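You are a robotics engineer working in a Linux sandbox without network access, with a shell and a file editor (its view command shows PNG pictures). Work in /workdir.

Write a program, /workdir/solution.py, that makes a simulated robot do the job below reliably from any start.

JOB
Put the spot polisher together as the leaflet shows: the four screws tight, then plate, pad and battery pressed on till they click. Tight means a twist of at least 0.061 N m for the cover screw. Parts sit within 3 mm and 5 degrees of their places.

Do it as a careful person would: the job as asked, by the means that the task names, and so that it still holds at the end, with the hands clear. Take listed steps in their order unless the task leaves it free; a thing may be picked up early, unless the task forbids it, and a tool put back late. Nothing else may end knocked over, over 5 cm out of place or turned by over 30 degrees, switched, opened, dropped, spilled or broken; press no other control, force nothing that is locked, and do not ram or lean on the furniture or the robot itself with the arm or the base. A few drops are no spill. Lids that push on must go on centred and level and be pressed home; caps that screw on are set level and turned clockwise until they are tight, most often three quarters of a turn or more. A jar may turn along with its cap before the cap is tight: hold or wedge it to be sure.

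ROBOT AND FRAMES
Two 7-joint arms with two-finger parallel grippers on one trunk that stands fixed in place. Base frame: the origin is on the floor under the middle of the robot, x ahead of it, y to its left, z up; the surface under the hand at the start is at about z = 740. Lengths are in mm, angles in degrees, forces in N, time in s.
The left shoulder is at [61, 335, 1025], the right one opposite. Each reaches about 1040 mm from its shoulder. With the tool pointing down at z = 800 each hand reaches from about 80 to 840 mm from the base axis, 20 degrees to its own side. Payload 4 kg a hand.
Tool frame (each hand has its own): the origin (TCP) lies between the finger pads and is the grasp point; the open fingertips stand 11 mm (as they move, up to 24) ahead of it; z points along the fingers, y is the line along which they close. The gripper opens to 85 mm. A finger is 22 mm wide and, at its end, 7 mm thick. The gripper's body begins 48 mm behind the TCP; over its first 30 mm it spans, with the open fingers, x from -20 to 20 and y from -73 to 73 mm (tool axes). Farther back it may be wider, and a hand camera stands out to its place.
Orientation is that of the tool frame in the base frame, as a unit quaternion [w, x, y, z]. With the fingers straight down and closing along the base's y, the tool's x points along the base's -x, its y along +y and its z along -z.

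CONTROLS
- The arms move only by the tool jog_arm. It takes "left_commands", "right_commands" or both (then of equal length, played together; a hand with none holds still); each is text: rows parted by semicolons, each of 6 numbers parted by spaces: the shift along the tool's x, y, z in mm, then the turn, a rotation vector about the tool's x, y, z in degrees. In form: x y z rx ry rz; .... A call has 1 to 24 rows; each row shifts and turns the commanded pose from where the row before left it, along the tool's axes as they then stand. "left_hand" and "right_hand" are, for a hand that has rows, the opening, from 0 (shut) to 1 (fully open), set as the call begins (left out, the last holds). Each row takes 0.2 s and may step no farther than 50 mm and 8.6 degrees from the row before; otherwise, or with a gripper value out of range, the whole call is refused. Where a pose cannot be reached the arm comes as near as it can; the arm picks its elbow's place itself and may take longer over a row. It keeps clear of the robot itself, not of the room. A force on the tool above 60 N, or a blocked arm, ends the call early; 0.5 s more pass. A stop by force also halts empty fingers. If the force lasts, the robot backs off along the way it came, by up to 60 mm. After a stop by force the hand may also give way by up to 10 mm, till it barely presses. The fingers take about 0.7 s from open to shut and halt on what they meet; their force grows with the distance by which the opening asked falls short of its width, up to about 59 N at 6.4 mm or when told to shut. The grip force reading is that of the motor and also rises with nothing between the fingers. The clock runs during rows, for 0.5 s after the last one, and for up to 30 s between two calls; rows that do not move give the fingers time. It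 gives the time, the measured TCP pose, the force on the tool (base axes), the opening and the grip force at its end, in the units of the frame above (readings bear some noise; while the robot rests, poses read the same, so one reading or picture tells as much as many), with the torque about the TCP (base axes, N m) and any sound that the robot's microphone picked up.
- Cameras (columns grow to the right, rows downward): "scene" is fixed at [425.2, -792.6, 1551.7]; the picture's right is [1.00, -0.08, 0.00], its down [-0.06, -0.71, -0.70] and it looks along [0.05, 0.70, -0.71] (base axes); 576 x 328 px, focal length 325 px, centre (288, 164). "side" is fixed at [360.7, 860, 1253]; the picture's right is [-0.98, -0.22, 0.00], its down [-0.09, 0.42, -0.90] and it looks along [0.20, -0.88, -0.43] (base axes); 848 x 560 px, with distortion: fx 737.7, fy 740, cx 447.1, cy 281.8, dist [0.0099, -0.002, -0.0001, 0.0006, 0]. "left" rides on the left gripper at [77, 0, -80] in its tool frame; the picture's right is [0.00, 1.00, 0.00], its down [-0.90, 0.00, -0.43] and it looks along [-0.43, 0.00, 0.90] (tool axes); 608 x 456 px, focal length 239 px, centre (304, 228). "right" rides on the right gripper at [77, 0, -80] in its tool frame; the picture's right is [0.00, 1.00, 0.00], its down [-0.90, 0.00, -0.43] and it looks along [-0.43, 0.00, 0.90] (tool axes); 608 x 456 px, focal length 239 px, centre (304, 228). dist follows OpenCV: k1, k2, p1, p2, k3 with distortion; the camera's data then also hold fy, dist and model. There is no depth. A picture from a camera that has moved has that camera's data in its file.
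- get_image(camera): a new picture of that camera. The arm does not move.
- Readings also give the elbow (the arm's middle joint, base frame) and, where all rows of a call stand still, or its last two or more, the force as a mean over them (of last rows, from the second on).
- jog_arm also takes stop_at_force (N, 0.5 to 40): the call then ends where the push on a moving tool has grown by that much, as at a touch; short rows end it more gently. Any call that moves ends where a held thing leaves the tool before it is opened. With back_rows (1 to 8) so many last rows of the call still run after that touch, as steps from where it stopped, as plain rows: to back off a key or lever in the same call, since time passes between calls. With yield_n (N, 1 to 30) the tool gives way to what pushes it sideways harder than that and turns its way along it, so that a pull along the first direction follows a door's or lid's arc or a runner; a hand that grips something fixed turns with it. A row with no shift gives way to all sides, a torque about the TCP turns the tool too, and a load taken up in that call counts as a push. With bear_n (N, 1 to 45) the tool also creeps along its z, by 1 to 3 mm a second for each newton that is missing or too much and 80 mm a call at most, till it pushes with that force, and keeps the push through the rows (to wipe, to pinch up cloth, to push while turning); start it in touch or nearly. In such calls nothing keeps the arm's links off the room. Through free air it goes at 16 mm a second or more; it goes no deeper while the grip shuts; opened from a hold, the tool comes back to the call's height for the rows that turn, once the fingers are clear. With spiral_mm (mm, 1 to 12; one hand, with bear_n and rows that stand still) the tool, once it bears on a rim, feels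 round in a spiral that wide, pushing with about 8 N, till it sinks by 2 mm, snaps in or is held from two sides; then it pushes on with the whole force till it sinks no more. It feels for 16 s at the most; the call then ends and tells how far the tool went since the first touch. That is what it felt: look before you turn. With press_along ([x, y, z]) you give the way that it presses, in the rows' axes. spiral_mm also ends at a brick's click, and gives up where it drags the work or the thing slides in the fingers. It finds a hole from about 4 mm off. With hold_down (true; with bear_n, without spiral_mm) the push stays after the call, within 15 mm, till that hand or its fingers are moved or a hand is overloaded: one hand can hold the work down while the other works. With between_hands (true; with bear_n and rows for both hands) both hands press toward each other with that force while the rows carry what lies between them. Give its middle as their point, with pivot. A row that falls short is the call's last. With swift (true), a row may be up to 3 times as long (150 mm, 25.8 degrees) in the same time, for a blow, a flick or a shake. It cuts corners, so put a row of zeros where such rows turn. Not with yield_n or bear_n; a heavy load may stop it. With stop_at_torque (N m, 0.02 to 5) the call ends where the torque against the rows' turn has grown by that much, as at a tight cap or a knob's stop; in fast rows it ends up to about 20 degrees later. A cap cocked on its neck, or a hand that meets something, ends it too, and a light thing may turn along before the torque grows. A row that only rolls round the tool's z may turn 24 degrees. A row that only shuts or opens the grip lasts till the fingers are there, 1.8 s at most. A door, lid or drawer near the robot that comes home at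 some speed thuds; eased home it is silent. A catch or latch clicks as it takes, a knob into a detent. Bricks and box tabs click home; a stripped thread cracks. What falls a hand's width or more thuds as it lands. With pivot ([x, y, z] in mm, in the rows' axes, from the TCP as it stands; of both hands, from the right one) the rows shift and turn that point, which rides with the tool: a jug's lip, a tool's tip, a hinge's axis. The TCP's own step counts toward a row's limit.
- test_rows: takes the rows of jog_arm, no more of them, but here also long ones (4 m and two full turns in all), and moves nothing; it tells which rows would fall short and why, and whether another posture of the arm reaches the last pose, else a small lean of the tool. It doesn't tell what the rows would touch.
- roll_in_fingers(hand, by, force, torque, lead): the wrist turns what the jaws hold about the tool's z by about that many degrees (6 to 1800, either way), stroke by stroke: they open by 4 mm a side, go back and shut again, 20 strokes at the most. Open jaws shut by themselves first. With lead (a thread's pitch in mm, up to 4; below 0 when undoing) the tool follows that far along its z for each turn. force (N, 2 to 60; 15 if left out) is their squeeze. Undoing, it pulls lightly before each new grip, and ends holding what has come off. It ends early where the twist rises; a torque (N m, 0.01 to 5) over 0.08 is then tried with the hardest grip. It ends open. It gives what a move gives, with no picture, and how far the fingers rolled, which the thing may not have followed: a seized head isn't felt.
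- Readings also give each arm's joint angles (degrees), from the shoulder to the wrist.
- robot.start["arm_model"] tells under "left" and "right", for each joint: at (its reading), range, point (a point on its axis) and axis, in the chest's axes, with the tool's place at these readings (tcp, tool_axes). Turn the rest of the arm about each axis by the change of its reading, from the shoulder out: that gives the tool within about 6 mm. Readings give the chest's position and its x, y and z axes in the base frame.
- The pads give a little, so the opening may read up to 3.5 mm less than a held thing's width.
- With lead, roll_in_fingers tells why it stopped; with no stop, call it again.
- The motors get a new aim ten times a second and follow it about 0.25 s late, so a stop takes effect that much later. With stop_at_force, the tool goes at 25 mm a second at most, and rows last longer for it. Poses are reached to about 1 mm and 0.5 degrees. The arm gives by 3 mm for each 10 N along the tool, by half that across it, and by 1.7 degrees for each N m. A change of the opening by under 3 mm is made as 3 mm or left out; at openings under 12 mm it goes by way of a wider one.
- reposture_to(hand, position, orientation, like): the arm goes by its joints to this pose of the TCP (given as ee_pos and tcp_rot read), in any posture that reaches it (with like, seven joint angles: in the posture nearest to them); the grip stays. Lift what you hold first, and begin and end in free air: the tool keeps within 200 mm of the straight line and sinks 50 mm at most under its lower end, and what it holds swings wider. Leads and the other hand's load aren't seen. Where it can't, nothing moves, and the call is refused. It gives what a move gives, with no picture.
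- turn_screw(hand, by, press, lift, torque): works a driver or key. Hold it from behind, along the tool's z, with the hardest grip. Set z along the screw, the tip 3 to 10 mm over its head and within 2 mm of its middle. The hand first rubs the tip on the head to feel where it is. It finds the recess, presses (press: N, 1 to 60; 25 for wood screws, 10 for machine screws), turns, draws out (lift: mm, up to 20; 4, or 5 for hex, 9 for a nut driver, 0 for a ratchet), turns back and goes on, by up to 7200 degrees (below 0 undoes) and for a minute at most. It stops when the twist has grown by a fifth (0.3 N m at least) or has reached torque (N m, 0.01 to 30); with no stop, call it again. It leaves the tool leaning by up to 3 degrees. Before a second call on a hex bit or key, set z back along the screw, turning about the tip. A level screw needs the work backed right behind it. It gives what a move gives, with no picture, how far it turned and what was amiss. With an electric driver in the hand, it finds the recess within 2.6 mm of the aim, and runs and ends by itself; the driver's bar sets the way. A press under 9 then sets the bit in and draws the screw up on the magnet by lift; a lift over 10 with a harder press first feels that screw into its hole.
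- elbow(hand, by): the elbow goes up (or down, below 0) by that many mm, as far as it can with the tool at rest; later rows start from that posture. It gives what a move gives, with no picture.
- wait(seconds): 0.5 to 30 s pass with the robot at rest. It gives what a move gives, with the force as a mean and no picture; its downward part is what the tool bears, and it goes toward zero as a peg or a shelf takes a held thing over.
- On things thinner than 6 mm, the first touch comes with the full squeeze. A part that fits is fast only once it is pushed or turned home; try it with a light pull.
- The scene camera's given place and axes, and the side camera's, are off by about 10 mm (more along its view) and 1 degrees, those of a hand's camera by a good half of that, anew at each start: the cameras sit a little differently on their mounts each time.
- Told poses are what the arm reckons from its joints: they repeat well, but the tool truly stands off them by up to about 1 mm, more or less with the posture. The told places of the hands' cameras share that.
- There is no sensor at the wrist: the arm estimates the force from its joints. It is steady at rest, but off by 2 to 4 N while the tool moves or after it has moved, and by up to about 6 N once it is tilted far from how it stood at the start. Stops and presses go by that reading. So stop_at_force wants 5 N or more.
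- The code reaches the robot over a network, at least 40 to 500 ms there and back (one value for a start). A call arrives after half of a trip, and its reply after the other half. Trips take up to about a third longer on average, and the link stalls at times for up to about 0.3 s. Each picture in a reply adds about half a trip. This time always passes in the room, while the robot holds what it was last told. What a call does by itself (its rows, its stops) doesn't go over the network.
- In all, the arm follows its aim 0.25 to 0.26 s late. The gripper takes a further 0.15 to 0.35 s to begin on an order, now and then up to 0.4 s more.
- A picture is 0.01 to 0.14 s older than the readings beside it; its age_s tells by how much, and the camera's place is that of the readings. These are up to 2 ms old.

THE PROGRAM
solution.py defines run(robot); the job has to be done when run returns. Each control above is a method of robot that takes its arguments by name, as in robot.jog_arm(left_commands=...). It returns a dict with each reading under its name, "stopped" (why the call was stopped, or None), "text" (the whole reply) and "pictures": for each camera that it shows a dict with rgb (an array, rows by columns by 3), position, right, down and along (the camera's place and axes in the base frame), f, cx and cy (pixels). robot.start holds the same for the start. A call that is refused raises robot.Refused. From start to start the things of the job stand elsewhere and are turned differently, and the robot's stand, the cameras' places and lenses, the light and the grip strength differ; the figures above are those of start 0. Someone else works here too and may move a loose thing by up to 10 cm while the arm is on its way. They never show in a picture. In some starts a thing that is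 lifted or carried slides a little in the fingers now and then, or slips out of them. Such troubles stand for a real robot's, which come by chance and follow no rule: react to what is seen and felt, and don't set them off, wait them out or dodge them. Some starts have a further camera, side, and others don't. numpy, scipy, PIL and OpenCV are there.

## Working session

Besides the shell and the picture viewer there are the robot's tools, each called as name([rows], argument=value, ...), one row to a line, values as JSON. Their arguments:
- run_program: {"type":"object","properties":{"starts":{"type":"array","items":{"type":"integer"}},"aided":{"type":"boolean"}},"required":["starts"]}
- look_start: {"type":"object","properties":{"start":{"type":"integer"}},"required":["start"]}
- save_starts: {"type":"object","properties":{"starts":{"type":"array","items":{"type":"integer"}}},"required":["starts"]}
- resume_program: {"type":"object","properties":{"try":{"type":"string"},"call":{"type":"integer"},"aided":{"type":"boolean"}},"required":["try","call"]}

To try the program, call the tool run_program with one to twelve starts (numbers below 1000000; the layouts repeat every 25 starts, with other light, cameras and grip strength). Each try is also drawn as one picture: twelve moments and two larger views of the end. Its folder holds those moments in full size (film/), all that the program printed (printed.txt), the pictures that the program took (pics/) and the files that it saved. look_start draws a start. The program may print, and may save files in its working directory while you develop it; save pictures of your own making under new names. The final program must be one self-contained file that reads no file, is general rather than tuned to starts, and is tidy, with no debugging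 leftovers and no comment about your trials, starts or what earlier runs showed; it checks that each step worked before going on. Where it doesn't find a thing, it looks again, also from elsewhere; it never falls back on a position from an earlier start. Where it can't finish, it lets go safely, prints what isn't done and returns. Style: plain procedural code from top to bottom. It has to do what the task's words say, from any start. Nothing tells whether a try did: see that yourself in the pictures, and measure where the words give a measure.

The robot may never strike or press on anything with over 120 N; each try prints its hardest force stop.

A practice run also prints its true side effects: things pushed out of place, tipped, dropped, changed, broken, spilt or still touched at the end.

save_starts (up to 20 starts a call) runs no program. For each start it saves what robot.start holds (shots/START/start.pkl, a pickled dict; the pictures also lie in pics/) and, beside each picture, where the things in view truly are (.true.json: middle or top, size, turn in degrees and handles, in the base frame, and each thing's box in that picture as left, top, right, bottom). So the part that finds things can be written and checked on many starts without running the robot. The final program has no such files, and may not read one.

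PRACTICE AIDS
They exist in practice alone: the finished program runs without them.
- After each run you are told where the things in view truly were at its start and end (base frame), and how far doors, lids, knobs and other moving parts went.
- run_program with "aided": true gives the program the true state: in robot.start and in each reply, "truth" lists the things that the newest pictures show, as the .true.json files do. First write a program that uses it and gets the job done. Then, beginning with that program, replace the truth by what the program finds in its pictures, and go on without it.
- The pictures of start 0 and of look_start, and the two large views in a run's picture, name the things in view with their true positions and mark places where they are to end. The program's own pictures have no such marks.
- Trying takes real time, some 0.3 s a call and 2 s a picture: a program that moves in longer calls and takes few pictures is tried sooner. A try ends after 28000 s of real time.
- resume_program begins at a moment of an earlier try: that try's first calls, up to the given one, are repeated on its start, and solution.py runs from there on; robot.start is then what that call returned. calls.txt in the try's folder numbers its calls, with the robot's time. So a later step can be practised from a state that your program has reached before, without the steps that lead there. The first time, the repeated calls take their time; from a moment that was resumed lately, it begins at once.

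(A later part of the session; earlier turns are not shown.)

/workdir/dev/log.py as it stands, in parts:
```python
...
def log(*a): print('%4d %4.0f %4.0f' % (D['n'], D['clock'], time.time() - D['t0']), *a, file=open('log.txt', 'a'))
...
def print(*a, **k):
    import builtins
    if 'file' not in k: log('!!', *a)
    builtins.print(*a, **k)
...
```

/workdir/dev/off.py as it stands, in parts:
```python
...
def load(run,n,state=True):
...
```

```bash
cd /workdir; cat > dev/lg.py <<'E'
import sys,re
run=sys.argv[1]; lo=int(sys.argv[2]) if len(sys.argv)>2 else 0; hi=int(sys.argv[3]) if len(sys.argv)>3 else 1e9
for l in open(f'/workdir/runs/{run}/log.txt'):
    m=re.match(r'\s*(\d+)\s+(\d+)\s+(\d+) (.*)',l)
    if not m: print(l.rstrip()[:200]); continue
    if not lo<=int(m[1])<=hi or 'STOP stopped in row 3' in l and 'sank' in l or 'SEATED' in l: continue
    s=re.sub(r' +',' ',m[4]).replace('[ ','[').replace(' ]',']').replace(' views merit','v').replace('true tilt','T').replace(' tilt',' t')
    s=re.sub(r"spiral: \['the \w+ tool went since the first touch: (.*?)', 'stopped in row \d+ \(\w+ hand\): (.{25}).*",r'spiral \1 \2',s)
    s=re.sub(r'stopped in row.*force.*','STOPF',s); s=re.sub(r' hd \S+','',s)
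    print(m[1],m[2],s[:190])
E
python3 dev/lg.py 018_start20 100
```

```text
102 238  took merit 0.75 w 30.8 g 58.5 short [0. 0. 0.] offset [-0.3 0.3 -0.6]
104 241  hold slid [-0.5 -0. 0.1] [-0. 0.2 -1.4] w 30.8 g 58.5 offset [-0.1 -0.1 0.1] [578.8 188.6 884.6] t 0.3 yaw -88.7 | err [0.8 -0.4 0.6] T 0 yaw 91.0
105 246  lower from 70 high 3.7 [0.1 0.2] F [-1.9, 0.2, 0.4] STOPF
106 255  spiral [1.3, -0.5, -2.9] it sank and bears again, 
116 270  seen cover 3v 0.65 [580.8 189.8 813.7] t 0.1 yaw -89.8 | err [0.8 -0.2 -0.3] T 0 yaw 90.0 1s
116 270 == mount screw 1
125 287  seen screw 1 3v 0.74 [495.9 -385.6 743.7] t 84.0 yaw -59.5 | err [0.9 -0.6 0.7] T 83 yaw -172.0 2s
125 287  plan right w8 pitch40 lean44 x8.5 d3.0 o28/20 c6.8 [553.4 217. 802.1] 1s
131 302  took merit 0.75 w 7.9 g 58.9 short [0. 0. 0.] offset [-0.1 0. 0.1]
133 307  hold slid [0.4 -0. 0.1] [0. -0.1 -0.1] w 7.9 g 58.8 offset [0.6 0.7 -0.4] [557.3 217.2 830.6] t 0.3 yaw 179.7 | err [0.3 0.2 -0.4] T 1 yaw -165.0
134 309  lower from 16 high -0.2 [0.1 0.2] F [-4.7, 2.3, 3.5] 
144 330  seen screw 1 3v 0.57 [553.5 217. 806.8] t 0.7 yaw 179.9 | err [0.5 -0. -0.2] T 0 yaw -160.0 1s
144 330 == mount screw 2
152 340  seen screw 2 3v 0.65 [731.9 58.4 744.6] t 84.0 yaw 47.5 | err [-0.1 0.4 1.6] T 83 yaw -69.0 1s
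152 340  plan left STAGE w8 pitch90 lean6 x0.0 d2.0 o28/20 c12.2 [445.7 9.8 743.] 22s
158 375  took merit 0.62 w 7.9 g 58.1 short [0. 0. 0.] offset [-1.1 -0.2 0.9]
161 383  lower from 12 high -0.9 [0.5 -0.1] F [-1.6, 1.4, 0.7] 
172 400  seen screw 2 3v 0.70 [440.7 -0.1 744.4] t 84.0 yaw 61.9 | err [-0.3 -0.1 1.4] T 83 yaw 126.0 1s
172 400  plan left w8 pitch-30 lean54 x-8.5 d3.0 o28/20 c6.4 [607.4 216.9 800.1] 2s
178 414  took merit 0.63 w 7.9 g 58.9 short [0. 0. 0.] offset [-0.6 0.1 -0.1]
180 418  hold slid [-0.3 -0. -0.1] [0. -0.3 -0.] w 7.9 g 59.2 offset [0.4 -0.1 -0.3] [608.7 216.1 829.] t 0.3 yaw 60.0 | err [0.7 0.1 -1.] T 1 yaw 75.0
181 420  lower from 18 high 0.7 [0. 0.2] F [-1.6, 0.7, 0.2] 
190 434  seen screw 2 3v 0.57 [607.6 216.9 806.9] t 0.5 yaw 59.9 | err [0.6 -0.1 -0.1] T 0 yaw 80.0 1s
190 434 == mount screw 3
198 445  seen screw 3 3v 0.67 [685.4 6.6 744.5] t 84.0 yaw -161.6 | err [0.4 -0.4 1.5] T 83 yaw -50.0 2s
198 445  plan left w8 pitch-50 lean34 x-8.5 d2.0 o28/20 c8.2 [553.4 163. 802.1] 1s
204 459  took merit 0.60 w 7.9 g 58.3 short [0. 0. 0.] offset [-0.2 -0.1 -0.6]
206 464  hold slid [-0.4 0.1 -0.1] [-0. -0.2 -0.1] w 7.9 g 58.6 offset [-0.3 -0. 0.4] [554. 164.1 831.7] t 0.2 yaw -120.0 | err [-0. -0.9 -0.3] T 1 yaw -135.0
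207 466  lower from 16 high -0.1 [0.1 -0.3] F [0.0, 1.8, -0.1] 
216 482  seen screw 3 3v 0.55 [553.5 163. 806.7] t 0.6 yaw -120.1 | err [0.5 0. -0.3] T 0 yaw -139.0 3s
216 482 == mount screw 4
225 501  seen screw 4 3v 0.77 [515.5 -137.4 744.1] t 84.0 yaw 28.4 | err [0.5 0.6 1.1] T 83 yaw -82.0 2s
225 501  plan right CLAMP w21 pitch81 lean0 x10.1 d2.8 o41/33 c15.6 [448.3 -107.8 743.] 38s
231 543  took merit 0.45 w 4.0 g 54.1 short [-0. 0. 0.] offset [-0.4 0.4 0.5]
233 549  lower from 12 high -0.2 [-0.3 0.7] F [-2.1, 1.8, 3.4] 
245 569  seen screw 4 3v 0.76 [439.6 -97.9 744.3] t 84.0 yaw 94.7 | err [-0.4 0.1 1.3] T 84 yaw -6.0 2s
245 569  plan right w8 pitch40 lean44 x8.5 d3.0 o28/20 c6.6 [607.4 162.9 802.1] 1s
251 584  took merit 0.81 w 7.9 g 58.6 short [0. 0. 0.] offset [0.2 0.6 0.1]
253 588  hold slid [0.2 -0. 0.] [0. 0.1 -0.5] w 7.9 g 58.5 offset [0.7 0.3 0.6] [608. 162.5 829.8] t 0.6 yaw -89.7 | err [0. 0.5 0.8] T 1 yaw -46.0
254 590  lower from 16 high -0.6 [-0.3 -0.4] F [-0.9, -0.3, 2.5] 
263 606  seen screw 4 3v 0.60 [607.4 162.9 806.5] t 1.1 yaw -90.1 | err [0.4 -0.1 -0.5] T 0 yaw -72.0 1s
263 606 == tighten screw 1
314 730  twirled 20
322 741  thread left -0.43 [553.6 217. 802.2] t 0.0 yaw 179.9 | err [0.6 0. 0.2] T 0 yaw 165.0
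341 781  twirled 5
341 781 == tighten screw 2
393 904  twirled 20
401 916  thread left -0.50 [607.4 216.8 802.1] t 0.0 yaw 59.9 | err [0.4 -0.2 0.1] T 0 yaw 44.0
417 954  twirled 5
417 954 == tighten screw 3
468 1078  twirled 20
476 1089  thread left -0.56 [553.4 163.1 802.1] t 0.0 yaw -120.1 | err [0.4 0.1 0.1] T 0 yaw -175.0
493 1127  twirled 5
493 1127 == tighten screw 4
543 1248  twirled 20
550 1258  thread left -0.54 [607.3 162.9 802.1] t 0.0 yaw -90.1 | err [0.3 -0.1 0.1] T 0 yaw -110.0
566 1295  twirled 5
566 1295 == mount blue bearing
575 1308  seen blue bearing 3v 0.64 [575.3 448. 746.9] t 0.0 yaw -129.5 | err [0.3 -0. -0.1] T 0 yaw 109.0 2s
575 1308  plan left w22 pitch0 lean0 x0.0 d0.4 o42/34 c3.0 [580.4 189.9 821.1] 2s
581 1322  took merit 0.81 w 22.0 g 59.1 short [-0. 0. 0.] offset [0. -0. 0.]
583 1326  hold slid [-0.3 -0. -0.1] [-0. -0. 0.] w 22.0 g 58.5 offset [0.2 0.1 0.2] [580.5 190.3 880.7] t 0.0 yaw 149.9 | err [0.5 0.3 -0.3] T 0 yaw 29.0
584 1329  lower from 52 high -0.2 [-0.1 0.2] F [0.0, 0.8, 1.8] 
593 1343  seen blue bearing 3v 0.55 [580.2 189.6 824.4] t 2.2 yaw 150.0 | err [0.2 -0.4 -0.6] T 0 yaw 31.0 1s
593 1343 == mount spacer
601 1358  seen spacer 3v 0.67 [652.4 409.3 744.3] t 0.0 yaw -179.0 | err [0.4 -0.7 0.3] T 0 yaw -28.0 1s
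601 1358  plan left w18 pitch0 lean0 x0.0 d3.0 o38/30 c2.9 [580.4 189.9 832.1] 0s
607 1369  took merit 0.82 w 18.0 g 58.3 short [0. 0. 0.] offset [0.5 0.3 -0.5]
609 1373  hold slid [0. -0.1 0.] [-0. -0.1 -0.] w 18.0 g 58.8 offset [0.1 0.2 0.3] [580.1 190.4 878.3] t 0.1 yaw 89.9 | err [1.1 -0.6 1.3] T 0 yaw -119.0
610 1376  lower from 41 high 0.5 [0.1 -0.3] F [-1.3, 0.6, 6.6] 
619 1390  seen spacer 3v 0.56 [580.3 189.9 836.2] t 1.7 yaw 90.0 | err [0.3 -0.1 0.2] T 0 yaw -118.0 1s
619 1390 == mount counterweight
626 1401  seen counterweight 3v 0.66 [697. 151.5 746.] t 0.0 yaw -4.2 | err [0. -0.5 0.] T 0 yaw -4.0 2s
626 1401  plan left w31 pitch0 lean0 x2.4 d4.4 o51/43 c2.1 [580.4 189.9 841.1] 0s
632 1414  took merit 0.62 w 30.8 g 59.1 short [0. 0. 0.] offset [-0.6 -1. 0.2]
634 1418  hold slid [0.2 -0. 0.2] [-0. 0.1 0.6] w 30.8 g 58.7 offset [0.1 0.1 0.3] [581.6 187. 879.3] t 0.1 yaw -90.7 | err [0.6 -0. 0.3] T 0 yaw -91.0
635 1420  lower from 32 high 0.2 [0.1 -0.] F [-1.3, 0.7, 6.1] 
643 1433  seen counterweight 3v 0.60 [580.4 185.7 846.9] t 1.2 yaw -90.4 | err [0.4 0.7 -0.1] T 0 yaw -90.0 1s
643 1433 == mount shroud
651 1444  seen shroud 3v 0.67 [843.1 449.2 760.8] t 0.0 yaw 10.9 | err [0.1 0.2 -0.2] T 0 yaw -125.0 2s
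651 1444  plan left w56 pitch20 lean20 x-2.4 d7.4 o76/68 c2.2 [580.4 189.9 809.1] 0s
657 1456  took merit 0.75 w 55.2 g 57.3 short [0. -0. -0.] offset [-0. -0. 0.]
659 1460  hold slid [0.6 0. 0.] [0. -0.4 0.] w 55.2 g 58.0 offset [0.1 0.4 -0.1] [580.4 190.8 884.2] t 0.4 yaw -30.4 | err [0.4 -0.2 -0.8] T 0 yaw -166.0
660 1463  lower from 53 high -0.8 [0.3 -0.3] F [-0.6, 0.7, 3.0] 
669 1475  seen shroud 3v 0.69 [580.8 189.5 829.7] t 0.2 yaw -30.1 | err [0.8 -0.5 -0.3] T 0 yaw -165.0 1s
669 1475 == mount plate
677 1487  seen plate 3v 0.73 [797.4 40.4 755.5] t 0.0 yaw -110.4 | err [-0.6 0.4 0.5] T 0 yaw 19.0 2s
677 1487  plan left w50 pitch20 lean20 x-0.9 d6.7 o70/62 c2.2 [580.4 189.9 855.1] 1s
683 1498  took merit 0.89 w 49.5 g 58.0 short [0. 0. 0.] offset [-0.3 -0.3 0.4]
685 1502  hold slid [0.5 -0. -0.3] [0. -0.5 0.1] w 49.5 g 58.4 offset [0. 0.4 -0.1] [581.2 190.5 889.1] t 0.8 yaw -120.3 | err [0.2 0.5 0.1] T 0 yaw 10.0
686 1504  lower from 18 high 0.2 [0.6 0.1] F [-1.1, 0.3, 2.9] STOPF
694 1515  seen plate 3v 0.69 [580.8 190. 870.4] t 0.4 yaw -120.0 | err [0.8 -0. 0.4] T 0 yaw 10.0 1s
694 1515 == press plate
697 1521  press aim [580.4 189.9 907.1] at [580. 190. 907.6] F [-1.26, 0.23, 0.68]
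698 1522  press aim [580.4 189.9 901.1] at [580.8 190.1 903.5] F [-0.98, 0.37, 4.08]
699 1524  press aim [580.2 189.8 898.1] at [581.2 189.9 903.2] F [-1.85, 0.54, 9.38]
700 1525  press aim [579.7 189.9 895.1] at [580.9 189.7 903.1] F [-2.09, 0.91, 14.84]
701 1526  press aim [579.3 190.1 892.1] at [580.7 190. 902.9] F [-2.03, 0.0, 17.85]
702 1527  press aim [579.1 190. 889.1] at [580.7 189.9 902.8] F [-2.31, 0.46, 23.02]
703 1528  press aim [578.8 190. 886.1] at [580.8 189.9 902.7] F [-2.89, 0.7, 27.99]
704 1530  press aim [578.4 190.1 883.1] at [580.8 190.1 902.6] F [-3.39, 0.32, 33.0]
705 1531  heard snap
705 1531  press aim [577.9 190. 880.1] at [580.5 190.1 901.8] F [-3.74, -0.25, 35.72]
706 1533  press aim [580.4 189.9 928.1] at [580.1 190.3 928.7] F [-0.27, 0.68, 1.41]
712 1542  seen plate 3v 0.70 [581.3 189.9 869.4] t 0.2 yaw -119.8 | err [0.3 -0.1 0.4] T 0 yaw 10.0 1s
712 1542 == mount pad
720 1554  seen pad 3v 0.71 [467.5 190.7 750.9] t 0.0 yaw -113.4 | err [0.5 -0.3 -0.1] T 0 yaw -81.0 2s
720 1554  plan left w35 pitch0 lean0 x0.0 d8.8 o76/68 c1.6 [580.4 189.9 879.1] 0s
726 1566  took merit 0.90 w 36.7 g 6.7 short [0. 0. 0.] offset [-0.2 0.4 0.2]
729 1574  hold slid [0. 0. 0.] [0. 0. 0.] w 36.7 g 7.0 offset [0.5 -0.1 -0.2] [581.4 189.5 905.4] t 0.0 yaw 89.9 | err [-0.6 0.5 0.4] T 0 yaw 122.0
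730 1576  lower from 16 high 3.2 [0.4 0.2] F [-1.4, -0.7, 2.3] STOPF
731 1593  spiral: ['the left tool went since the first touch: [0.5, 2.3, -0.6]']
734 1596  hold slid [0. 0. 0.] [0. 0. 0.] w 36.7 g 6.9 offset [0.5 -0.2 -0.3] [580.4 190. 905.9] t 0.0 yaw 89.9 | err [-0.6 -0. -0.1] T 3 yaw 122.0
735 1598  lower from 16 high 2.1 [0.4 -0.1] F [-0.8, -0.1, 7.6] 
736 1614  spiral: ['the left tool went since the first touch: [-2.2, -0.4, -0.6]']
744 1627  seen pad 3v 0.74 [580.6 190.5 889.8] t 0.4 yaw 89.7 | err [0.6 0.5 -0.2] T 0 yaw 121.0 1s
744 1627 == press pad
748 1639  press aim [580.4 189.9 928.7] at [580.4 190. 928.9] F [0.19, -0.16, -0.99]
749 1640  press aim [580.4 189.9 922.7] at [581.1 190.6 925.1] F [-0.24, -0.59, 6.25]
750 1642  press aim [579.9 189.5 919.7] at [580.9 190.5 925.] F [0.52, -0.87, 10.03]
751 1643  press aim [579.6 189.1 916.7] at [581.2 190.3 924.9] F [-1.62, -0.07, 15.08]
752 1644  heard snap
752 1644  press aim [578.9 188.9 913.7] at [580.9 190.3 924.1] F [-1.9, 1.01, 17.9]
753 1646  press aim [580.4 189.9 949.7] at [580.5 190. 950.5] F [-0.44, -0.42, 1.64]
759 1655  seen pad 3v 0.76 [580.9 190. 889.] t 0.4 yaw 89.9 | err [-0.1 -0. -0.] T 0 yaw 121.0 1s
759 1655 == mount battery
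767 1671  seen battery 3v 0.70 [785.3 -88.1 769.1] t 0.0 yaw 83.9 | err [-0.7 -0.1 0.1] T 0 yaw 174.0 2s
767 1671  plan right w51 pitch20 lean20 x-5.0 d0.4 o71/63 c2.1 [580.2 -30.1 791.1] 0s
773 1683  took merit 0.87 w 51.9 g 57.7 short [0. 0. 0.] offset [0.1 0.1 0.1]
775 1687  hold slid [1.1 -0. -0.1] [-0.1 -0.6 -0.3] w 51.9 g 57.4 offset [0.5 -0.3 -0.6] [580.3 -29.4 834.8] t 0.7 yaw -179.8 | err [0.3 0.6 -1.2] T 0 yaw -90.0
776 1689  lower from 14 high -0.2 [0.6 0.2] F [-0.6, -2.3, 4.1] 
785 1701  seen battery 3v 0.63 [580.5 -37.6 821.7] t 14.4 yaw -0.7 | err [0.5 -1.6 1.7] T 13 yaw -90.0 1s
785 1701  plan left w51 pitch0 lean14 x0.0 d-0.5 o71/63 c1.6 [580.2 -30.1 791.1] 0s
791 1718  took merit 0.74 w 52.4 g 57.6 short [0. 0. 0.] offset [-0.3 0.2 -0.1]
793 1720  hold slid [0.2 -0.2 -0.] [-0.1 0. 0.3] w 52.4 g 57.8 offset [-0.1 0.3 -0.1] [580.3 -30.3 834.8] t 0.3 yaw -0.7 | err [0.3 -0.3 -0.2] T 2 yaw -90.0
794 1722  lower from 14 high -0.6 [0.9 0.6] F [2.5, 0.6, 1.9] 
803 1735  seen battery 3v 0.62 [580.8 -27.9 821.] t 2.8 yaw -0.2 | err [-0.2 -0.9 -0.] T 6 yaw -90.0 1s
803 1735 == press battery
807 1748  press aim [580.2 -30.1 878.1] at [580.7 -30.6 878.2] F [-1.77, 0.1, 0.99]
808 1749  press aim [580.2 -30.1 872.1] at [580.9 -30.2 874.8] F [-3.06, -0.32, 5.47]
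809 1750  press aim [579.6 -30.1 869.1] at [580.9 -30.2 874.3] F [-2.61, -1.11, 8.98]
810 1751  press aim [579. -30.1 866.1] at [580. -31.1 869.4] F [-1.31, -0.17, 7.25]
811 1752  press aim [579.2 -29.6 863.1] at [580. -31. 869.3] F [-1.94, -1.61, 10.74]
812 1754  press aim [579.2 -29.2 860.1] at [580.7 -30.8 868.8] F [-2.75, -2.28, 14.65]
813 1755  press aim [578.8 -29.1 857.1] at [580.7 -30.8 868.7] F [-3.46, -3.4, 18.3]
814 1756  press aim [578.3 -29.1 854.1] at [580.4 -30.9 868.3] F [-4.21, -4.4, 22.46]
815 1757  press aim [577.8 -29.2 851.1] at [580.6 -31.4 867.] F [-4.31, -5.75, 25.57]
816 1758  press aim [577.2 -29.1 848.1] at [580.6 -31.4 866.9] F [-4.79, -5.88, 28.63]
817 1759  press aim [576.6 -29. 845.1] at [580.5 -31.4 866.9] F [-4.76, -6.86, 32.56]
818 1760  press aim [576. -29.1 842.1] at [580.5 -31.4 866.8] F [-6.0, -7.66, 36.95]
819 1762  heard snap
819 1762  press aim [575.3 -29.3 839.1] at [579.4 -34.6 862.] F [-7.36, -11.1, 36.82]
820 1764  press aim [580.2 -30.1 899.1] at [580.7 -30.3 899.6] F [-0.92, -0.69, 0.31]
826 1773  seen battery 3v 0.67 [579.7 -29.9 806.8] t 1.0 yaw 179.8 | err [-0.3 0.1 -1.2] T 0 yaw -90.0 1s
826 1773 !! The spot polisher is assembled.
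```

```bash
cd /workdir && grep "==" runs/018_start20/log.txt | awk '{printf "%s/%s/%s ", $1,$2,$3}'; echo; cat > dev/hist.py <<'E'
import sys,glob,pickle
run,key=sys.argv[1:3]; last=None; lo=int(sys.argv[3]) if len(sys.argv)>3 else 0
for f in sorted(glob.glob(f'/workdir/runs/{run}/v[0-9]*.pkl')):
    n=int(f[-8:-4])
    if n<lo: continue
    T=[(t['centre'],t['yaw'],t['tilt']) for t in pickle.load(open(f,'rb'))['truth'] if key in t['name']]
    if T and T!=last: print(n,*T); last=T
E
for s in 20 3 11; do echo $s; python3 dev/hist.py 018_start$s counterweight 600 | tail -12; done; python3 dev/hist.py 018_start20 spindle\ gear 600; python3 dev/lg.py 018_start3 680 | grep -v "press aim"
```

```text
0/0/0 28/48/134 60/152/279 88/207/373 116/270/495 144/330/587 190/434/781 216/482/864 263/606/1101 341/781/1491 417/954/1916 493/1127/2273 566/1295/2722 593/1343/2817 619/1390/2903 643/1433/2975 669/1475/3047 694/1515/3111 712/1542/3168 744/1627/3513 759/1655/3575 803/1735/3727 
20
601 ([697.0, 152.0, 746.0], -4.0, 0)
634 ([581.0, 187.0, 879.0], -91.0, 0)
639 ([580.0, 185.0, 847.0], -90.0, 0)
690 ([580.0, 185.0, 847.0], -90.0, 1)
708 ([581.0, 185.0, 847.0], -92.0, 1)
734 ([582.0, 187.0, 847.0], -73.0, 2)
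740 ([582.0, 186.0, 847.0], -66.0, 0)
3
613 ([755.0, 68.0, 746.0], 69.0, 0)
762 ([581.0, 36.0, 880.0], -91.0, 0)
767 ([580.0, 36.0, 847.0], -92.0, 0)
819 ([580.0, 36.0, 847.0], -91.0, 0)
837 ([580.0, 36.0, 847.0], -92.0, 0)
878 ([580.0, 35.0, 847.0], -82.0, 2)
888 ([581.0, 35.0, 847.0], -70.0, 1)
908 ([581.0, 36.0, 847.0], -54.0, 1)
918 ([582.0, 36.0, 847.0], -52.0, 0)
937 ([582.0, 37.0, 847.0], -55.0, 2)
11
606 ([651.0, 220.0, 746.0], -25.0, 0)
675 ([630.0, 86.0, 879.0], -90.0, 0)
680 ([630.0, 85.0, 847.0], -91.0, 0)
781 ([631.0, 86.0, 847.0], -88.0, 0)
796 ([631.0, 85.0, 847.0], -88.0, 0)
601 ([580.0, 190.0, 825.0], 60.0, 0)
708 ([581.0, 190.0, 825.0], 60.0, 0)
734 ([580.0, 190.0, 825.0], 61.0, 0)
740 ([580.0, 190.0, 825.0], 63.0, 0)
755 ([581.0, 190.0, 825.0], 63.0, 0)
689 1784  twirled 5
689 1784 == mount blue bearing
699 1807  seen blue bearing 3v 0.66 [644.1 140. 747.3] t 0.0 yaw 99.5 | err [-0.9 0. 0.3] T 0 yaw -42.0 2s
699 1807  plan left w22 pitch0 lean0 x0.0 d0.4 o42/34 c3.0 [579.5 40. 821.8] 2s
705 1825  took merit 0.88 w 21.2 g 38.8 short [-0. 0. 0.] offset [-0.2 0.6 -0.1]
707 1828  hold slid [-0. -0.2 0.1] [-0. 0.1 0.] w 21.2 g 38.7 offset [-0.1 0.4 0.4] [579.5 39.9 880.8] t 0.1 yaw 60.1 | err [-0.5 0.9 0.8] T 0 yaw -86.0
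708 1831  lower from 52 high 0.1 [0.2 0.2] F [1.2, 0.2, 0.6] 
718 1848  seen blue bearing 3v 0.59 [579.4 40.4 826.] t 0.7 yaw 60.0 | err [-0.6 0.4 1.] T 0 yaw -95.0 1s
718 1848 == mount spacer
726 1863  seen spacer 3v 0.71 [445.2 129. 744.4] t 0.0 yaw -96.4 | err [-0.8 0. 0.4] T 0 yaw -162.0 2s
726 1863  plan left w18 pitch0 lean0 x-0.0 d2.0 o38/30 c2.8 [579.5 40. 832.8] 0s
733 1880  took merit 0.85 w 17.6 g 38.6 short [0. -0. 0.] offset [-0.4 -0.1 0.5]
735 1883  hold slid [0.1 -0. 0.2] [-0. 0.1 -0.] w 17.6 g 38.7 offset [0.1 0.6 0.6] [580.3 40.9 878.6] t 0.3 yaw -149.5 | err [-0.7 -0.1 -0.4] T 0 yaw 145.0
736 1887  lower from 41 high -1.2 [-0.2 0.1] F [1.1, -0.2, 1.9] 
745 1902  seen spacer 3v 0.58 [579.6 40.1 836.2] t 0.8 yaw -149.9 | err [-0.4 0.1 0.2] T 0 yaw 145.0 1s
745 1902 == mount counterweight
753 1916  seen counterweight 3v 0.76 [755.9 68.8 746.3] t 0.0 yaw 70.5 | err [0.9 0.8 0.3] T 0 yaw 69.0 2s
753 1916  plan left w31 pitch10 lean10 x2.1 d1.5 o51/43 c3.1 [579.5 40. 841.8] 1s
759 1931  took merit 0.84 w 30.8 g 39.1 short [0. 0. 0.] offset [0. 0.3 0.1]
762 1937  hold slid [-0.1 0. 0.] [-0. -0.6 -0.4] w 30.8 g 38.5 offset [0.5 0.2 0.1] [580.5 35.9 879.7] t 0.6 yaw -89.6 | err [-0.5 -0.1 -0.3] T 0 yaw -91.0
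763 1940  lower from 32 high -0.4 [-0.3 0.2] F [-0.2, 1.0, 6.0] 
771 1954  seen counterweight 3v 0.66 [579.8 36.2 846.8] t 1.7 yaw -91.0 | err [-0.2 0.2 -0.2] T 0 yaw -92.0 1s
771 1954 == mount shroud
779 1968  seen shroud 3v 0.66 [473.1 217.4 761.1] t 0.0 yaw 121.2 | err [-0.9 -0.6 0.1] T 0 yaw -139.0 2s
779 1968  plan left w56 pitch0 lean0 x0.0 d7.0 o76/68 c1.2 [579.5 40. 809.8] 0s
785 1983  took merit 0.90 w 56.0 g 38.4 short [-0. 0. 0.] offset [-0.5 -0. 0.2]
787 1987  hold slid [0.7 -0. 0.2] [0. -0.7 0.] w 56.0 g 38.1 offset [0. 0.4 0.3] [579.8 40. 884.2] t 0.9 yaw 59.7 | err [-0.2 0. 0.2] T 0 yaw 160.0
788 1991  lower from 53 high -0.5 [0.2 -0.3] F [2.3, 1.4, 4.8] 
797 2005  seen shroud 3v 0.72 [579.2 39.5 830.] t 0.1 yaw 60.3 | err [-0.8 0.5 0.] T 0 yaw 160.0 1s
797 2005 == mount plate
806 2024  seen plate 3v 0.74 [767.1 -80.8 756.3] t 0.0 yaw -161.8 | err [-0.9 1.2 1.3] T 0 yaw 39.0 2s
806 2024  plan right w50 pitch10 lean10 x-0.4 d6.5 o70/62 c2.2 [579.5 40. 855.8] 1s
812 2038  took merit 0.92 w 49.6 g 39.3 short [0. -0. 0.] offset [-0.5 0.5 -0.]
814 2041  hold slid [0. 0. -0.5] [0. -1. 0.] w 49.6 g 38.4 offset [-0.2 -0.3 -0.4] [579.2 39.2 888.] t 1.0 yaw -120.0 | err [0.2 0.2 1.] T 0 yaw 81.0
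815 2043  lower from 18 high -0.2 [0.7 0.2] F [0.9, 1.0, 1.5] STOPF
823 2056  seen plate 3v 0.76 [579.6 40.1 871.] t 0.2 yaw -120.1 | err [-0.4 0.1 1.] T 0 yaw 81.0 1s
823 2056 == press plate
834 2079  heard snap
841 2092  seen plate 3v 0.74 [580.1 40. 869.1] t 0.1 yaw -120.2 | err [0.1 -0. 0.1] T 0 yaw 81.0 1s
841 2092 == mount pad
849 2106  seen pad 3v 0.77 [475.1 -44.1 751.2] t 0.0 yaw 172.5 | err [0.1 -0.1 0.2] T 0 yaw 173.0 2s
849 2106  plan left w35 pitch0 lean0 x0.0 d8.8 o76/68 c1.7 [579.5 40. 879.8] 0s
856 2122 !! the fingers did not close on the pad as they should; trying again
865 2136  seen pad 3v 0.70 [475.1 -45. 751.2] t 0.0 yaw 172.7 | err [-0.9 0. 0.2] T 0 yaw 173.0 1s
865 2136  plan right w35 pitch0 lean0 x0.0 d8.8 o68/68 c1.8 [579.5 40. 879.8] 0s
871 2155  took merit 0.90 w 36.9 g 6.1 short [0. 0. 0.] offset [-0.6 -0.6 0.2]
873 2158  hold slid [0. 0. -0.] [0. 0. 0.] w 36.9 g 5.8 offset [-0.1 -0.3 -0.1] [578.9 40.5 906.1] t 0.0 yaw 120.1 | err [-0.1 0.5 1.1] T 0 yaw 120.0
874 2160  lower from 16 high 3.0 [0.5 0.] F [-0.2, 0.1, 1.0] STOPF
875 2178  spiral: ['the right tool went since the first touch: [-0.1, 2.7, -0.2]']
878 2181  hold slid [0. 0. -0.] [0. 0. 0.] w 36.9 g 6.2 offset [-0.1 -0.2 -0.3] [579.7 40.2 906.5] t 0.0 yaw 120.1 | err [-0.3 0.2 0.5] T 0 yaw 120.0
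879 2183  lower from 16 high 2.3 [0.4 0.1] F [-0.7, 0.2, 6.1] 
880 2200  spiral: ['the right tool went since the first touch: [-2.0, -0.1, -0.4]']
881 2202 !! the pad does not go onto its seat; trying again
883 2207  lower from 12 high -0.7 [0.6 -0.3] F [0.9, 0.0, 1.3] 
895 2230  seen pad 3v 0.71 [439.5 -140.9 752.] t 0.0 yaw 105.1 | err [0.5 0.1 1.] T 0 yaw 105.0 1s
895 2230  plan left w35 pitch0 lean0 x0.0 d8.8 o76/68 c1.6 [579.5 40. 879.8] 0s
901 2247  took merit 0.88 w 36.9 g 6.0 short [-0. -0. 0.] offset [0.1 -0.1 0.]
903 2251  hold slid [0. 0. 0.] [0. 0. 0.] w 36.9 g 5.8 offset [0.1 0.3 0.3] [579.1 41.5 906.7] t 0.0 yaw 120.1 | err [-0.9 0.5 1.7] T 0 yaw 120.0
904 2253  lower from 16 high 3.4 [0.3 -0.8] F [1.4, 0.6, 9.5] 
905 2270  spiral: ['the left tool went since the first touch: [-2.9, -0.4, -0.1]']
908 2273  hold slid [0. 0. 0.] [0. 0. 0.] w 36.0 g 6.9 offset [0.3 0.3 0.2] [579.8 40.4 906.7] t 0.0 yaw 120.1 | err [-0.2 0.4 1.7] T 2 yaw 120.0
909 2276  lower from 16 high 3.2 [1. -1.1] F [-0.2, -0.1, 2.0] STOPF
910 2293  spiral: ['the left tool went since the first touch: [-2.2, -0.1, -0.6]']
911 2295 !! the pad does not go onto its seat; trying again
913 2299  lower from 12 high 0.2 [-0. 0.2] F [-0.6, 1.7, 5.9] 
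924 2317  seen pad 3v 0.75 [450.2 159.7 751.3] t 0.0 yaw 105.1 | err [-0.8 -0.3 0.3] T 0 yaw 105.0 1s
924 2317  plan right w35 pitch0 lean0 x0.0 d8.8 o76/68 c1.7 [579.5 40. 879.8] 0s
930 2336  took merit 0.88 w 36.9 g 5.1 short [0. 0. 0.] offset [-0.8 0.4 0.]
932 2339  hold slid [0. 0. -0.] [0. 0. 0.] w 34.4 g 7.9 offset [-0.2 -0.4 -0.2] [580. 39.5 906.6] t 0.0 yaw 120.1 | err [-0. -0.5 2.6] T 0 yaw 120.0
933 2342  lower from 16 high 5.1 [0.8 1.] F [-0.8, 0.4, -0.8] STOPF
934 2359  spiral: ['the right tool went since the first touch: [-0.4, 2.5, 0.0]']
937 2362  hold slid [0. 0. -0.] [0. 0. 0.] w 34.4 g 7.7 offset [-0.3 -0.3 -0.4] [579.5 40.3 906.4] t 0.0 yaw 120.1 | err [-0.5 0.3 3.4] T 0 yaw 120.0
938 2364  lower from 16 high 7.5 [1.1 0.7] F [0.3, -0.2, -0.6] STOPF
939 2382  spiral: ['the right tool went since the first touch: [0.1, 2.2, 0.0]']
940 2383 !! the pad does not go onto its seat; trying again
942 2388  lower from 12 high 1.3 [0.8 0.4] F [-0.4, 0.3, 4.4] 
945 2393 !! Stopped: dev timeout. Not done: mount pad, press pad, mount battery, press battery.
```

```bash
cd /workdir && python3 dev/lg.py 018_start0 28 60 | cut -c1-150; python3 dev/lg.py 018_start0 205 | cut -c1-160; echo; python3 dev/lg.py 018_start3 28 690 | grep -v "seen\|hold slid\|took" | cut -c1-130
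```

```text
28 53 stock table 740.4 H [580. 39.9 740.4] missing [] 0.78 0.74 0.68 0.78 0.75 0.76 0.75 0.66 0.75 0.77 0.72 0.70 0.62 0.69 48s
28 53 == mount red bearing
38 103  seen red bearing 3v 0.69 [678.2 360.2 745.8] t 0.0 yaw -1.9 | err [1.2 -0.8 -0.2] T 0 yaw 56.0 2s
38 103  plan left w19 pitch0 lean0 x0.0 d0.4 o39/25 c5.0 [580. 39.9 785.9] 10s
41 115 !! the red bearing is no longer where it was; trying again
50 130  seen red bearing 3v 0.65 [766.3 392.1 746.3] t 0.0 yaw 75.2 | err [0.3 -0.9 0.3] T 0 yaw 51.0 0s
59 143  seen red bearing 3v 0.71 [766.1 392.6 746.] t 0.0 yaw 13.5 | err [0.1 -0.4 0.] T 0 yaw 51.0 1s
59 143  plan left w19 pitch0 lean0 x0.0 d0.4 o39/25 c5.5 [580. 39.9 785.9] 6s
left_ee_pos: [379.9, 499.9, 1000.4]
left_tcp_rot: [-0.001, 0.985, 0.174, -0.001]
left_force: [-0.5, -0.3, -1.1]
left_wrist_torque: [0.3, -0.12, 0.05]
left_grip_width: 85.1
left_grip_force
213 508  seen screw 2 3v 0.59 [553.1 66.9 807.2] t 0.8 yaw 150.0 | err [0.1 -0.1 0.2] T 0 yaw 176.0 2s
213 508 == mount screw 3
220 521  seen screw 3 3v 0.70 [663.4 -353.6 744.8] t 84.0 yaw -118.7 | err [-0.6 -0.6 1.8] T 84 yaw 148.0 2s
220 521  plan right CLAMP w24 pitch68 lean0 x-5.7 d3.3 o30/36 c17.2 [461. 157. 743.3] 27s
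224 561 !! the screw 3 is no longer where it was; trying again
234 585  seen screw 3 3v 0.64 [663.4 -353.5 744.8] t 84.0 yaw -121.8 | err [-0.6 -0.5 1.8] T 84 yaw 148.0 2s
234 585  plan right CLAMP w24 pitch-68 lean0 x5.7 d3.3 o36/36 c17.4 [448.1 -141.9 743.3] 27s
239 622 !! the fingers met something on their way to the screw 3; trying again
248 635  seen screw 3 3v 0.66 [663.5 -353.5 744.9] t 84.0 yaw 60.0 | err [-0.5 -0.5 1.9] T 84 yaw 148.0 2s
248 635  plan right CLAMP w24 pitch68 lean0 x-5.7 d3.3 o30/36 c19.2 [461. 157. 743.3] 27s
252 674 !! the screw 3 is no longer where it was; trying again
262 698  seen screw 3 3v 0.65 [663.5 -353.4 744.8] t 84.0 yaw 174.1 | err [-0.5 -0.4 1.8] T 84 yaw 148.0 1s
262 698  plan right CLAMP w24 pitch-68 lean0 x5.7 d3.3 o36/36 c19.4 [448.1 -141.9 743.3] 26s
267 734 !! the fingers met something on their way to the screw 3; trying again
276 748  seen screw 3 3v 0.70 [663.4 -353.6 744.9] t 84.0 yaw 151.5 | err [-0.6 -0.6 1.9] T 84 yaw 148.0 2s
276 748  plan right CLAMP w24 pitch68 lean0 x-5.7 d3.3 o30/36 c21.2 [451. -147. 743.3] 27s
280 788 !! the screw 3 is no longer where it was; trying again
289 811 !! Stopped: dev timeout. Not done: mount screw 3, mount screw 4, tighten screw 1, tighten screw 2, tighten screw 3, tighten screw 4, mount blue bearing,
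291 816  REACH clock: 816.2
left_ee_pos: [379.9, 499.9, 1000.4]
left_tcp_rot: [-0.001, 0.985, 0.174, -0.001]
left_force: [-0.5, -0.3, -1.1]
left_wrist_torque: [0.3, -0.12, 0.05]
left_grip_width: 85.1
left_grip_force
291 816 !! the right arm was stopped: out of reach

28 55 stock table 740.8 H [579.5 40. 740.8] missing [] 0.81 0.78 0.75 0.81 0.75 0.77 0.77 0.79 0.72 0.84 0.75 0.72 0.68 0.61 47s
28 55 == mount red bearing
37 103  plan right w19 pitch0 lean0 x0.0 d0.4 o39/25 c5.1 [579.5 40. 786.3] 11s
45 136  STOP stopped in row 6 (right hand): the held thing left the tool; the commanded pose is now the measured one
45 136 !! the red bearing slipped out; trying again
64 176  plan left w19 pitch0 lean0 x0.0 d0.4 o39/25 c5.0 [579.5 40. 786.3] 8s
73 205  lower from 21 high -0.2 [-0.2 0.5] F [0.6, -0.6, 1.6] 
84 222 == mount spindle
91 239  plan right w10 pitch0 lean0 x0.0 d8.5 o30/22 c1.2 [579.5 40. 785.8] 1s
98 256  STOP stopped in row 5 (right hand): the held thing left the tool; the commanded pose is now the measured one
98 256 !! the spindle slipped out; trying again
113 282  plan right w10 pitch60 lean54 x3.7 d3.7 o16/22 c7.7 [579.5 40. 785.8] 5s
123 314  lower from 18 high 0.4 [0.3 -0.4] F [2.2, -0.6, 3.5] 
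132 328 == mount cover
141 347  plan left w31 pitch0 lean0 x0.0 d0.1 o51/43 c1.8 [579.5 40. 803.8] 1s
150 373  lower from 70 high 2.6 [0.4 -0.2] F [-0.8, -0.3, 7.6] 
151 390  spiral: ['the left tool went since the first touch: [0.6, -0.2, -3.1]']
161 407 == mount screw 1
169 422  plan right w8 pitch40 lean44 x8.5 d3.0 o28/20 c6.8 [606.6 13.1 802.8] 2s
178 450  lower from 16 high 0.1 [0. 0.1] F [2.2, 1.8, 0.9] 
188 471 == mount screw 2
197 493  plan right STAGE w8 pitch90 lean6 x0.0 d2.0 o28/20 c12.1 [455.7 40.2 743.7] 42s
205 542  lower from 12 high 0.0 [0.3 0.1] F [1.6, 0.6, 0.1] 
216 562  plan right w8 pitch-30 lean54 x-8.5 d3.0 o28/20 c6.3 [552.5 67. 800.8] 2s
225 587  lower from 18 high -0.1 [0.1 -0.2] F [1.1, 0.9, -0.4] 
234 603 == mount screw 3
242 619  plan right STAGE w8 pitch-80 lean4 x8.5 d2.0 o14/20 c14.0 [449.8 -154.3 743.7] 28s
250 666  lower from 12 high -0.5 [0.5 -0.] F [-0.3, 1.1, 0.5] 
261 691  plan left w8 pitch40 lean44 x8.5 d3.0 o28/20 c7.2 [606.5 67.1 802.8] 1s
271 719  lower from 16 high -0.1 [0.3 0.2] F [0.0, 0.8, 2.1] 
281 734 == mount screw 4
290 755  no plan
305 817  plan right CLAMP w24 pitch33 lean0 x-7.4 d3.1 o44/36 c16.3 [450.3 -155. 743.7] 26s
313 864  lower from 12 high -0.3 [0.3 0.2] F [-0.1, 2.5, 2.5] 
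324 886  plan left w8 pitch40 lean44 x8.5 d3.0 o28/20 c7.1 [552.6 13. 802.8] 1s
335 918  lower from 16 high -0.5 [0.2 0.5] F [-0.4, 0.2, 0.5] 
344 934 == tighten screw 1
393 1067  twirled 20
401 1082  thread left -0.43 [606.6 12.8 802.9] t 0.0 yaw -59.9 | err [-0.4 -0.2 0.9] T 0 yaw -86.0
411 1105 !! the fingers lost the head of screw 1; trying again
418 1117  thread left -0.46 [606.6 12.8 802.8] t 0.0 yaw -59.9 | err [-0.4 -0.2 0.8] T 0 yaw -86.0
435 1157  twirled 5
435 1157 == tighten screw 2
483 1276  STOP stopped in row 4 (left hand): the held thing left the tool; the commanded pose is now the measured one
483 1276 !! a move was refused: row 2 steps farther than a row can; nothing moved; trying again
491 1289  thread left -0.58 [552.7 66.7 802.7] t 0.0 yaw 150.1 | err [-0.3 -0.3 0.7] T 0 yaw 110.0
510 1333  twirled 5
510 1333 == tighten screw 3
562 1476  twirled 20
570 1494  thread left -0.96 [606.5 66.8 802.3] t 0.0 yaw 60.1 | err [-0.5 -0.2 0.3] T 0 yaw 20.0
586 1535 !! the fingers lost the head of screw 3; trying again
593 1551  thread left -0.93 [606.6 66.8 802.4] t 0.0 yaw 60.1 | err [-0.4 -0.2 0.4] T 0 yaw 19.0
610 1600  twirled 5
610 1600 == tighten screw 4
663 1729  twirled 20
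671 1741  thread left -0.38 [552.6 13.1 802.9] t 0.0 yaw -119.9 | err [-0.4 0.1 0.9] T 0 yaw -96.0
689 1784  twirled 5
689 1784 == mount blue bearing
```

```bash
cd /workdir && python3 dev/lg.py 018_start11 28 | grep -v "seen\|hold slid\|took\|press aim\|==" | cut -c1-130; grep -n "60 N\|over 60\|force on" runs/018_start11/jogs.txt | grep -v stop_at_force | cut -c1-330
```

```text
28 51 stock table 740.1 H [630.5 90.8 740.1] missing [] 0.81 0.77 0.70 0.80 0.74 0.73 0.76 0.74 0.68 0.80 0.76 0.72 0.71 0.69 39s
35 91  plan right STAGE w19 pitch20 lean20 x-0.5 d1.5 o39/31 c8.6 [470. 140. 740.6] 37s
43 137  lower from 12 high 0.2 [0.1 0.1] F [0.2, 0.7, 1.9] 
55 159  plan left w19 pitch0 lean0 x0.0 d0.4 o39/25 c5.0 [630.5 90.8 785.6] 7s
64 188  lower from 21 high -0.8 [-0.4 0.2] F [-0.6, 0.3, 1.1] 
82 222  plan right w10 pitch10 lean10 x-1.0 d8.6 o30/22 c1.5 [630.5 90.8 785.1] 1s
91 241  lower from 18 high -0.8 [0. 0.2] F [-1.3, 1.4, 1.0] 
108 272  plan left w31 pitch0 lean0 x0.0 d0.1 o51/43 c1.6 [630.5 90.8 803.1] 1s
117 294  lower from 70 high 0.4 [0.1 -0.1] F [-1.6, 0.2, 6.3] 
135 327  plan right w8 pitch40 lean44 x8.5 d3.0 o28/20 c6.5 [603.5 117.8 802.1] 1s
144 348  lower from 16 high 0.0 [-0.2 0.2] F [-1.9, 2.1, 0.5] 
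162 384  plan right w8 pitch40 lean44 x8.5 d3.0 o28/20 c7.0 [657.5 63.8 802.1] 1s
172 407  lower from 16 high -0.5 [0. -0.1] F [-0.5, 1.5, -1.2] 
217 491 stock table 740.1 H [630.5 90.8 740.1] missing [] 0.74 1s
225 504  plan right CLAMP w24 pitch49 lean20 x-4.9 d1.9 o44/36 c13.6 [479.4 133.5 743.] 36s
230 540  STOP STOPF
232 544 !! the fingers did not close on the screw 3 as they should; trying again
248 568  plan left w8 pitch-40 lean44 x-8.5 d3.0 o28/20 c7.5 [603.5 63.8 802.1] 1s
258 595  lower from 16 high 0.1 [-0. -0.7] F [0.7, 1.3, 2.3] 
275 628  plan left w8 pitch-30 lean54 x-8.5 d3.0 o28/20 c6.8 [657.5 117.8 800.1] 1s
285 655  lower from 18 high -0.2 [-0.1 0.1] F [0.5, -1.0, 0.5] 
347 803  twirled 20
355 816  thread left -0.36 [603.4 117.9 802.2] t 0.0 yaw 150.1 | err [0.4 0.9 0.2] T 0 yaw 147.0
373 858  twirled 5
424 989  twirled 20
432 1003  thread left -0.17 [657.5 63.8 802.4] t 0.0 yaw -89.9 | err [0.5 0.8 0.4] T 0 yaw -105.0
448 1046  twirled 5
499 1185  twirled 20
507 1203  thread left -0.30 [603.5 63.8 802.3] t 0.0 yaw -119.9 | err [0.5 0.8 0.3] T 0 yaw -139.0
524 1247  twirled 5
577 1386  twirled 20
585 1399  thread left -0.51 [657.4 117.8 802.1] t 0.0 yaw 90.1 | err [0.4 0.8 0.1] T 0 yaw 41.0
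603 1441  twirled 5
612 1454  plan left w22 pitch0 lean0 x0.0 d0.4 o42/34 c3.1 [630.5 90.8 821.1] 3s
622 1481  lower from 52 high -0.4 [0.1 -0.1] F [0.3, -0.2, 0.0] 
639 1508  plan left w18 pitch0 lean0 x-0.0 d3.0 o38/30 c3.1 [630.5 90.8 832.1] 0s
649 1531  lower from 41 high -0.8 [-0.6 -0.1] F [0.0, 0.7, 3.7] 
666 1558  plan left w31 pitch0 lean0 x-1.0 d4.4 o51/43 c2.2 [630.5 90.8 841.1] 1s
676 1582  lower from 32 high -0.6 [-0.3 -0.3] F [0.8, 0.3, 2.7] 
692 1614  plan left w56 pitch0 lean0 x0.0 d7.0 o76/68 c1.2 [630.5 90.8 809.1] 0s
702 1643  lower from 53 high -0.0 [0.6 -0.5] F [0.4, -0.4, 4.2] 
720 1675  plan right w50 pitch20 lean20 x-0.9 d6.7 o70/62 c2.6 [630.5 90.8 855.1] 1s
729 1693  lower from 18 high -0.3 [0.4 0.1] F [-0.5, 1.5, 2.5] 
750 1729  heard snap
766 1760  plan right w35 pitch10 lean10 x-0.0 d6.3 o76/68 c1.7 [630.5 90.8 879.1] 0s
775 1779  lower from 16 high 4.9 [0.9 0.3] F [-0.3, 2.6, 1.9] STOPF
776 1788  spiral [2.9, 4.8, -7.3]', 'stops so far: 1, the hardest at 60 N it sank and bears again, 
793 1821  heard snap
809 1851  plan right w51 pitch0 lean0 x0.0 d-0.5 o71/63 c1.9 [630.7 -129.2 791.1] 0s
818 1869  lower from 14 high 0.1 [0.1 -0.6] F [-1.2, 2.1, 2.2] 
827 1882  plan right w51 pitch0 lean6 x0.0 d-0.5 o71/63 c1.5 [630.7 -129.2 791.1] 0s
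835 1896  lower from 14 high -0.1 [0.2 0.2] F [1.2, 2.5, 2.8] 
844 1909  plan right w51 pitch0 lean3 x0.0 d-0.5 o71/63 c1.7 [630.7 -129.2 791.1] 0s
854 1934  lower from 14 high -0.2 [-0.2 -0.1] F [-3.2, 1.2, 2.9] 
863 1948  plan right w51 pitch-10 lean25 x2.5 d-0.3 o71/63 c1.9 [630.7 -129.2 791.1] 0s
872 1968  lower from 14 high 3.9 [0.6 0.9] F [-0.3, 0.2, 6.1] 
873 1973  spiral [-2.2, -2.1, -5.3]', 'stops so far: 1, the hardest at 60 N it sank and bears again, 
882 1986  plan right w66 pitch0 lean4 x0.0 d-0.5 o85/78 c1.3 [630.7 -129.2 791.1] 0s
890 2002  lower from 14 high 0.8 [1.2 -1.] F [-1.4, -0.7, 1.9] 
899 2015  plan left w51 pitch20 lean13 x-5.0 d0.4 o71/63 c2.4 [630.7 -129.2 791.1] 0s
908 2037  lower from 14 high 1.5 [-0.1 -0.5] F [-1.5, 0.5, 4.1] 
909 2046  spiral [-1.3, 0.6, -1.7]', 'stops so far: 1, the hardest at 60 N it sank and bears again, 
932 2083  heard snap
939 2096 !! The spot polisher is assembled.
155:230 right 1 [0. 0. 0. 0. 0. 0.] {'right_hand': 0.0} aim0 [ 817.2 -129.4  767.1] -> [ 817.2 -128.7  769.8] F [-0.3, 2.2, -2.5] w 0.0 37.0 J [ 13.  69.   2.  43. -10.  50.  23.] stopped in row 1 (right hand): the force on the tool passed its limit 
```

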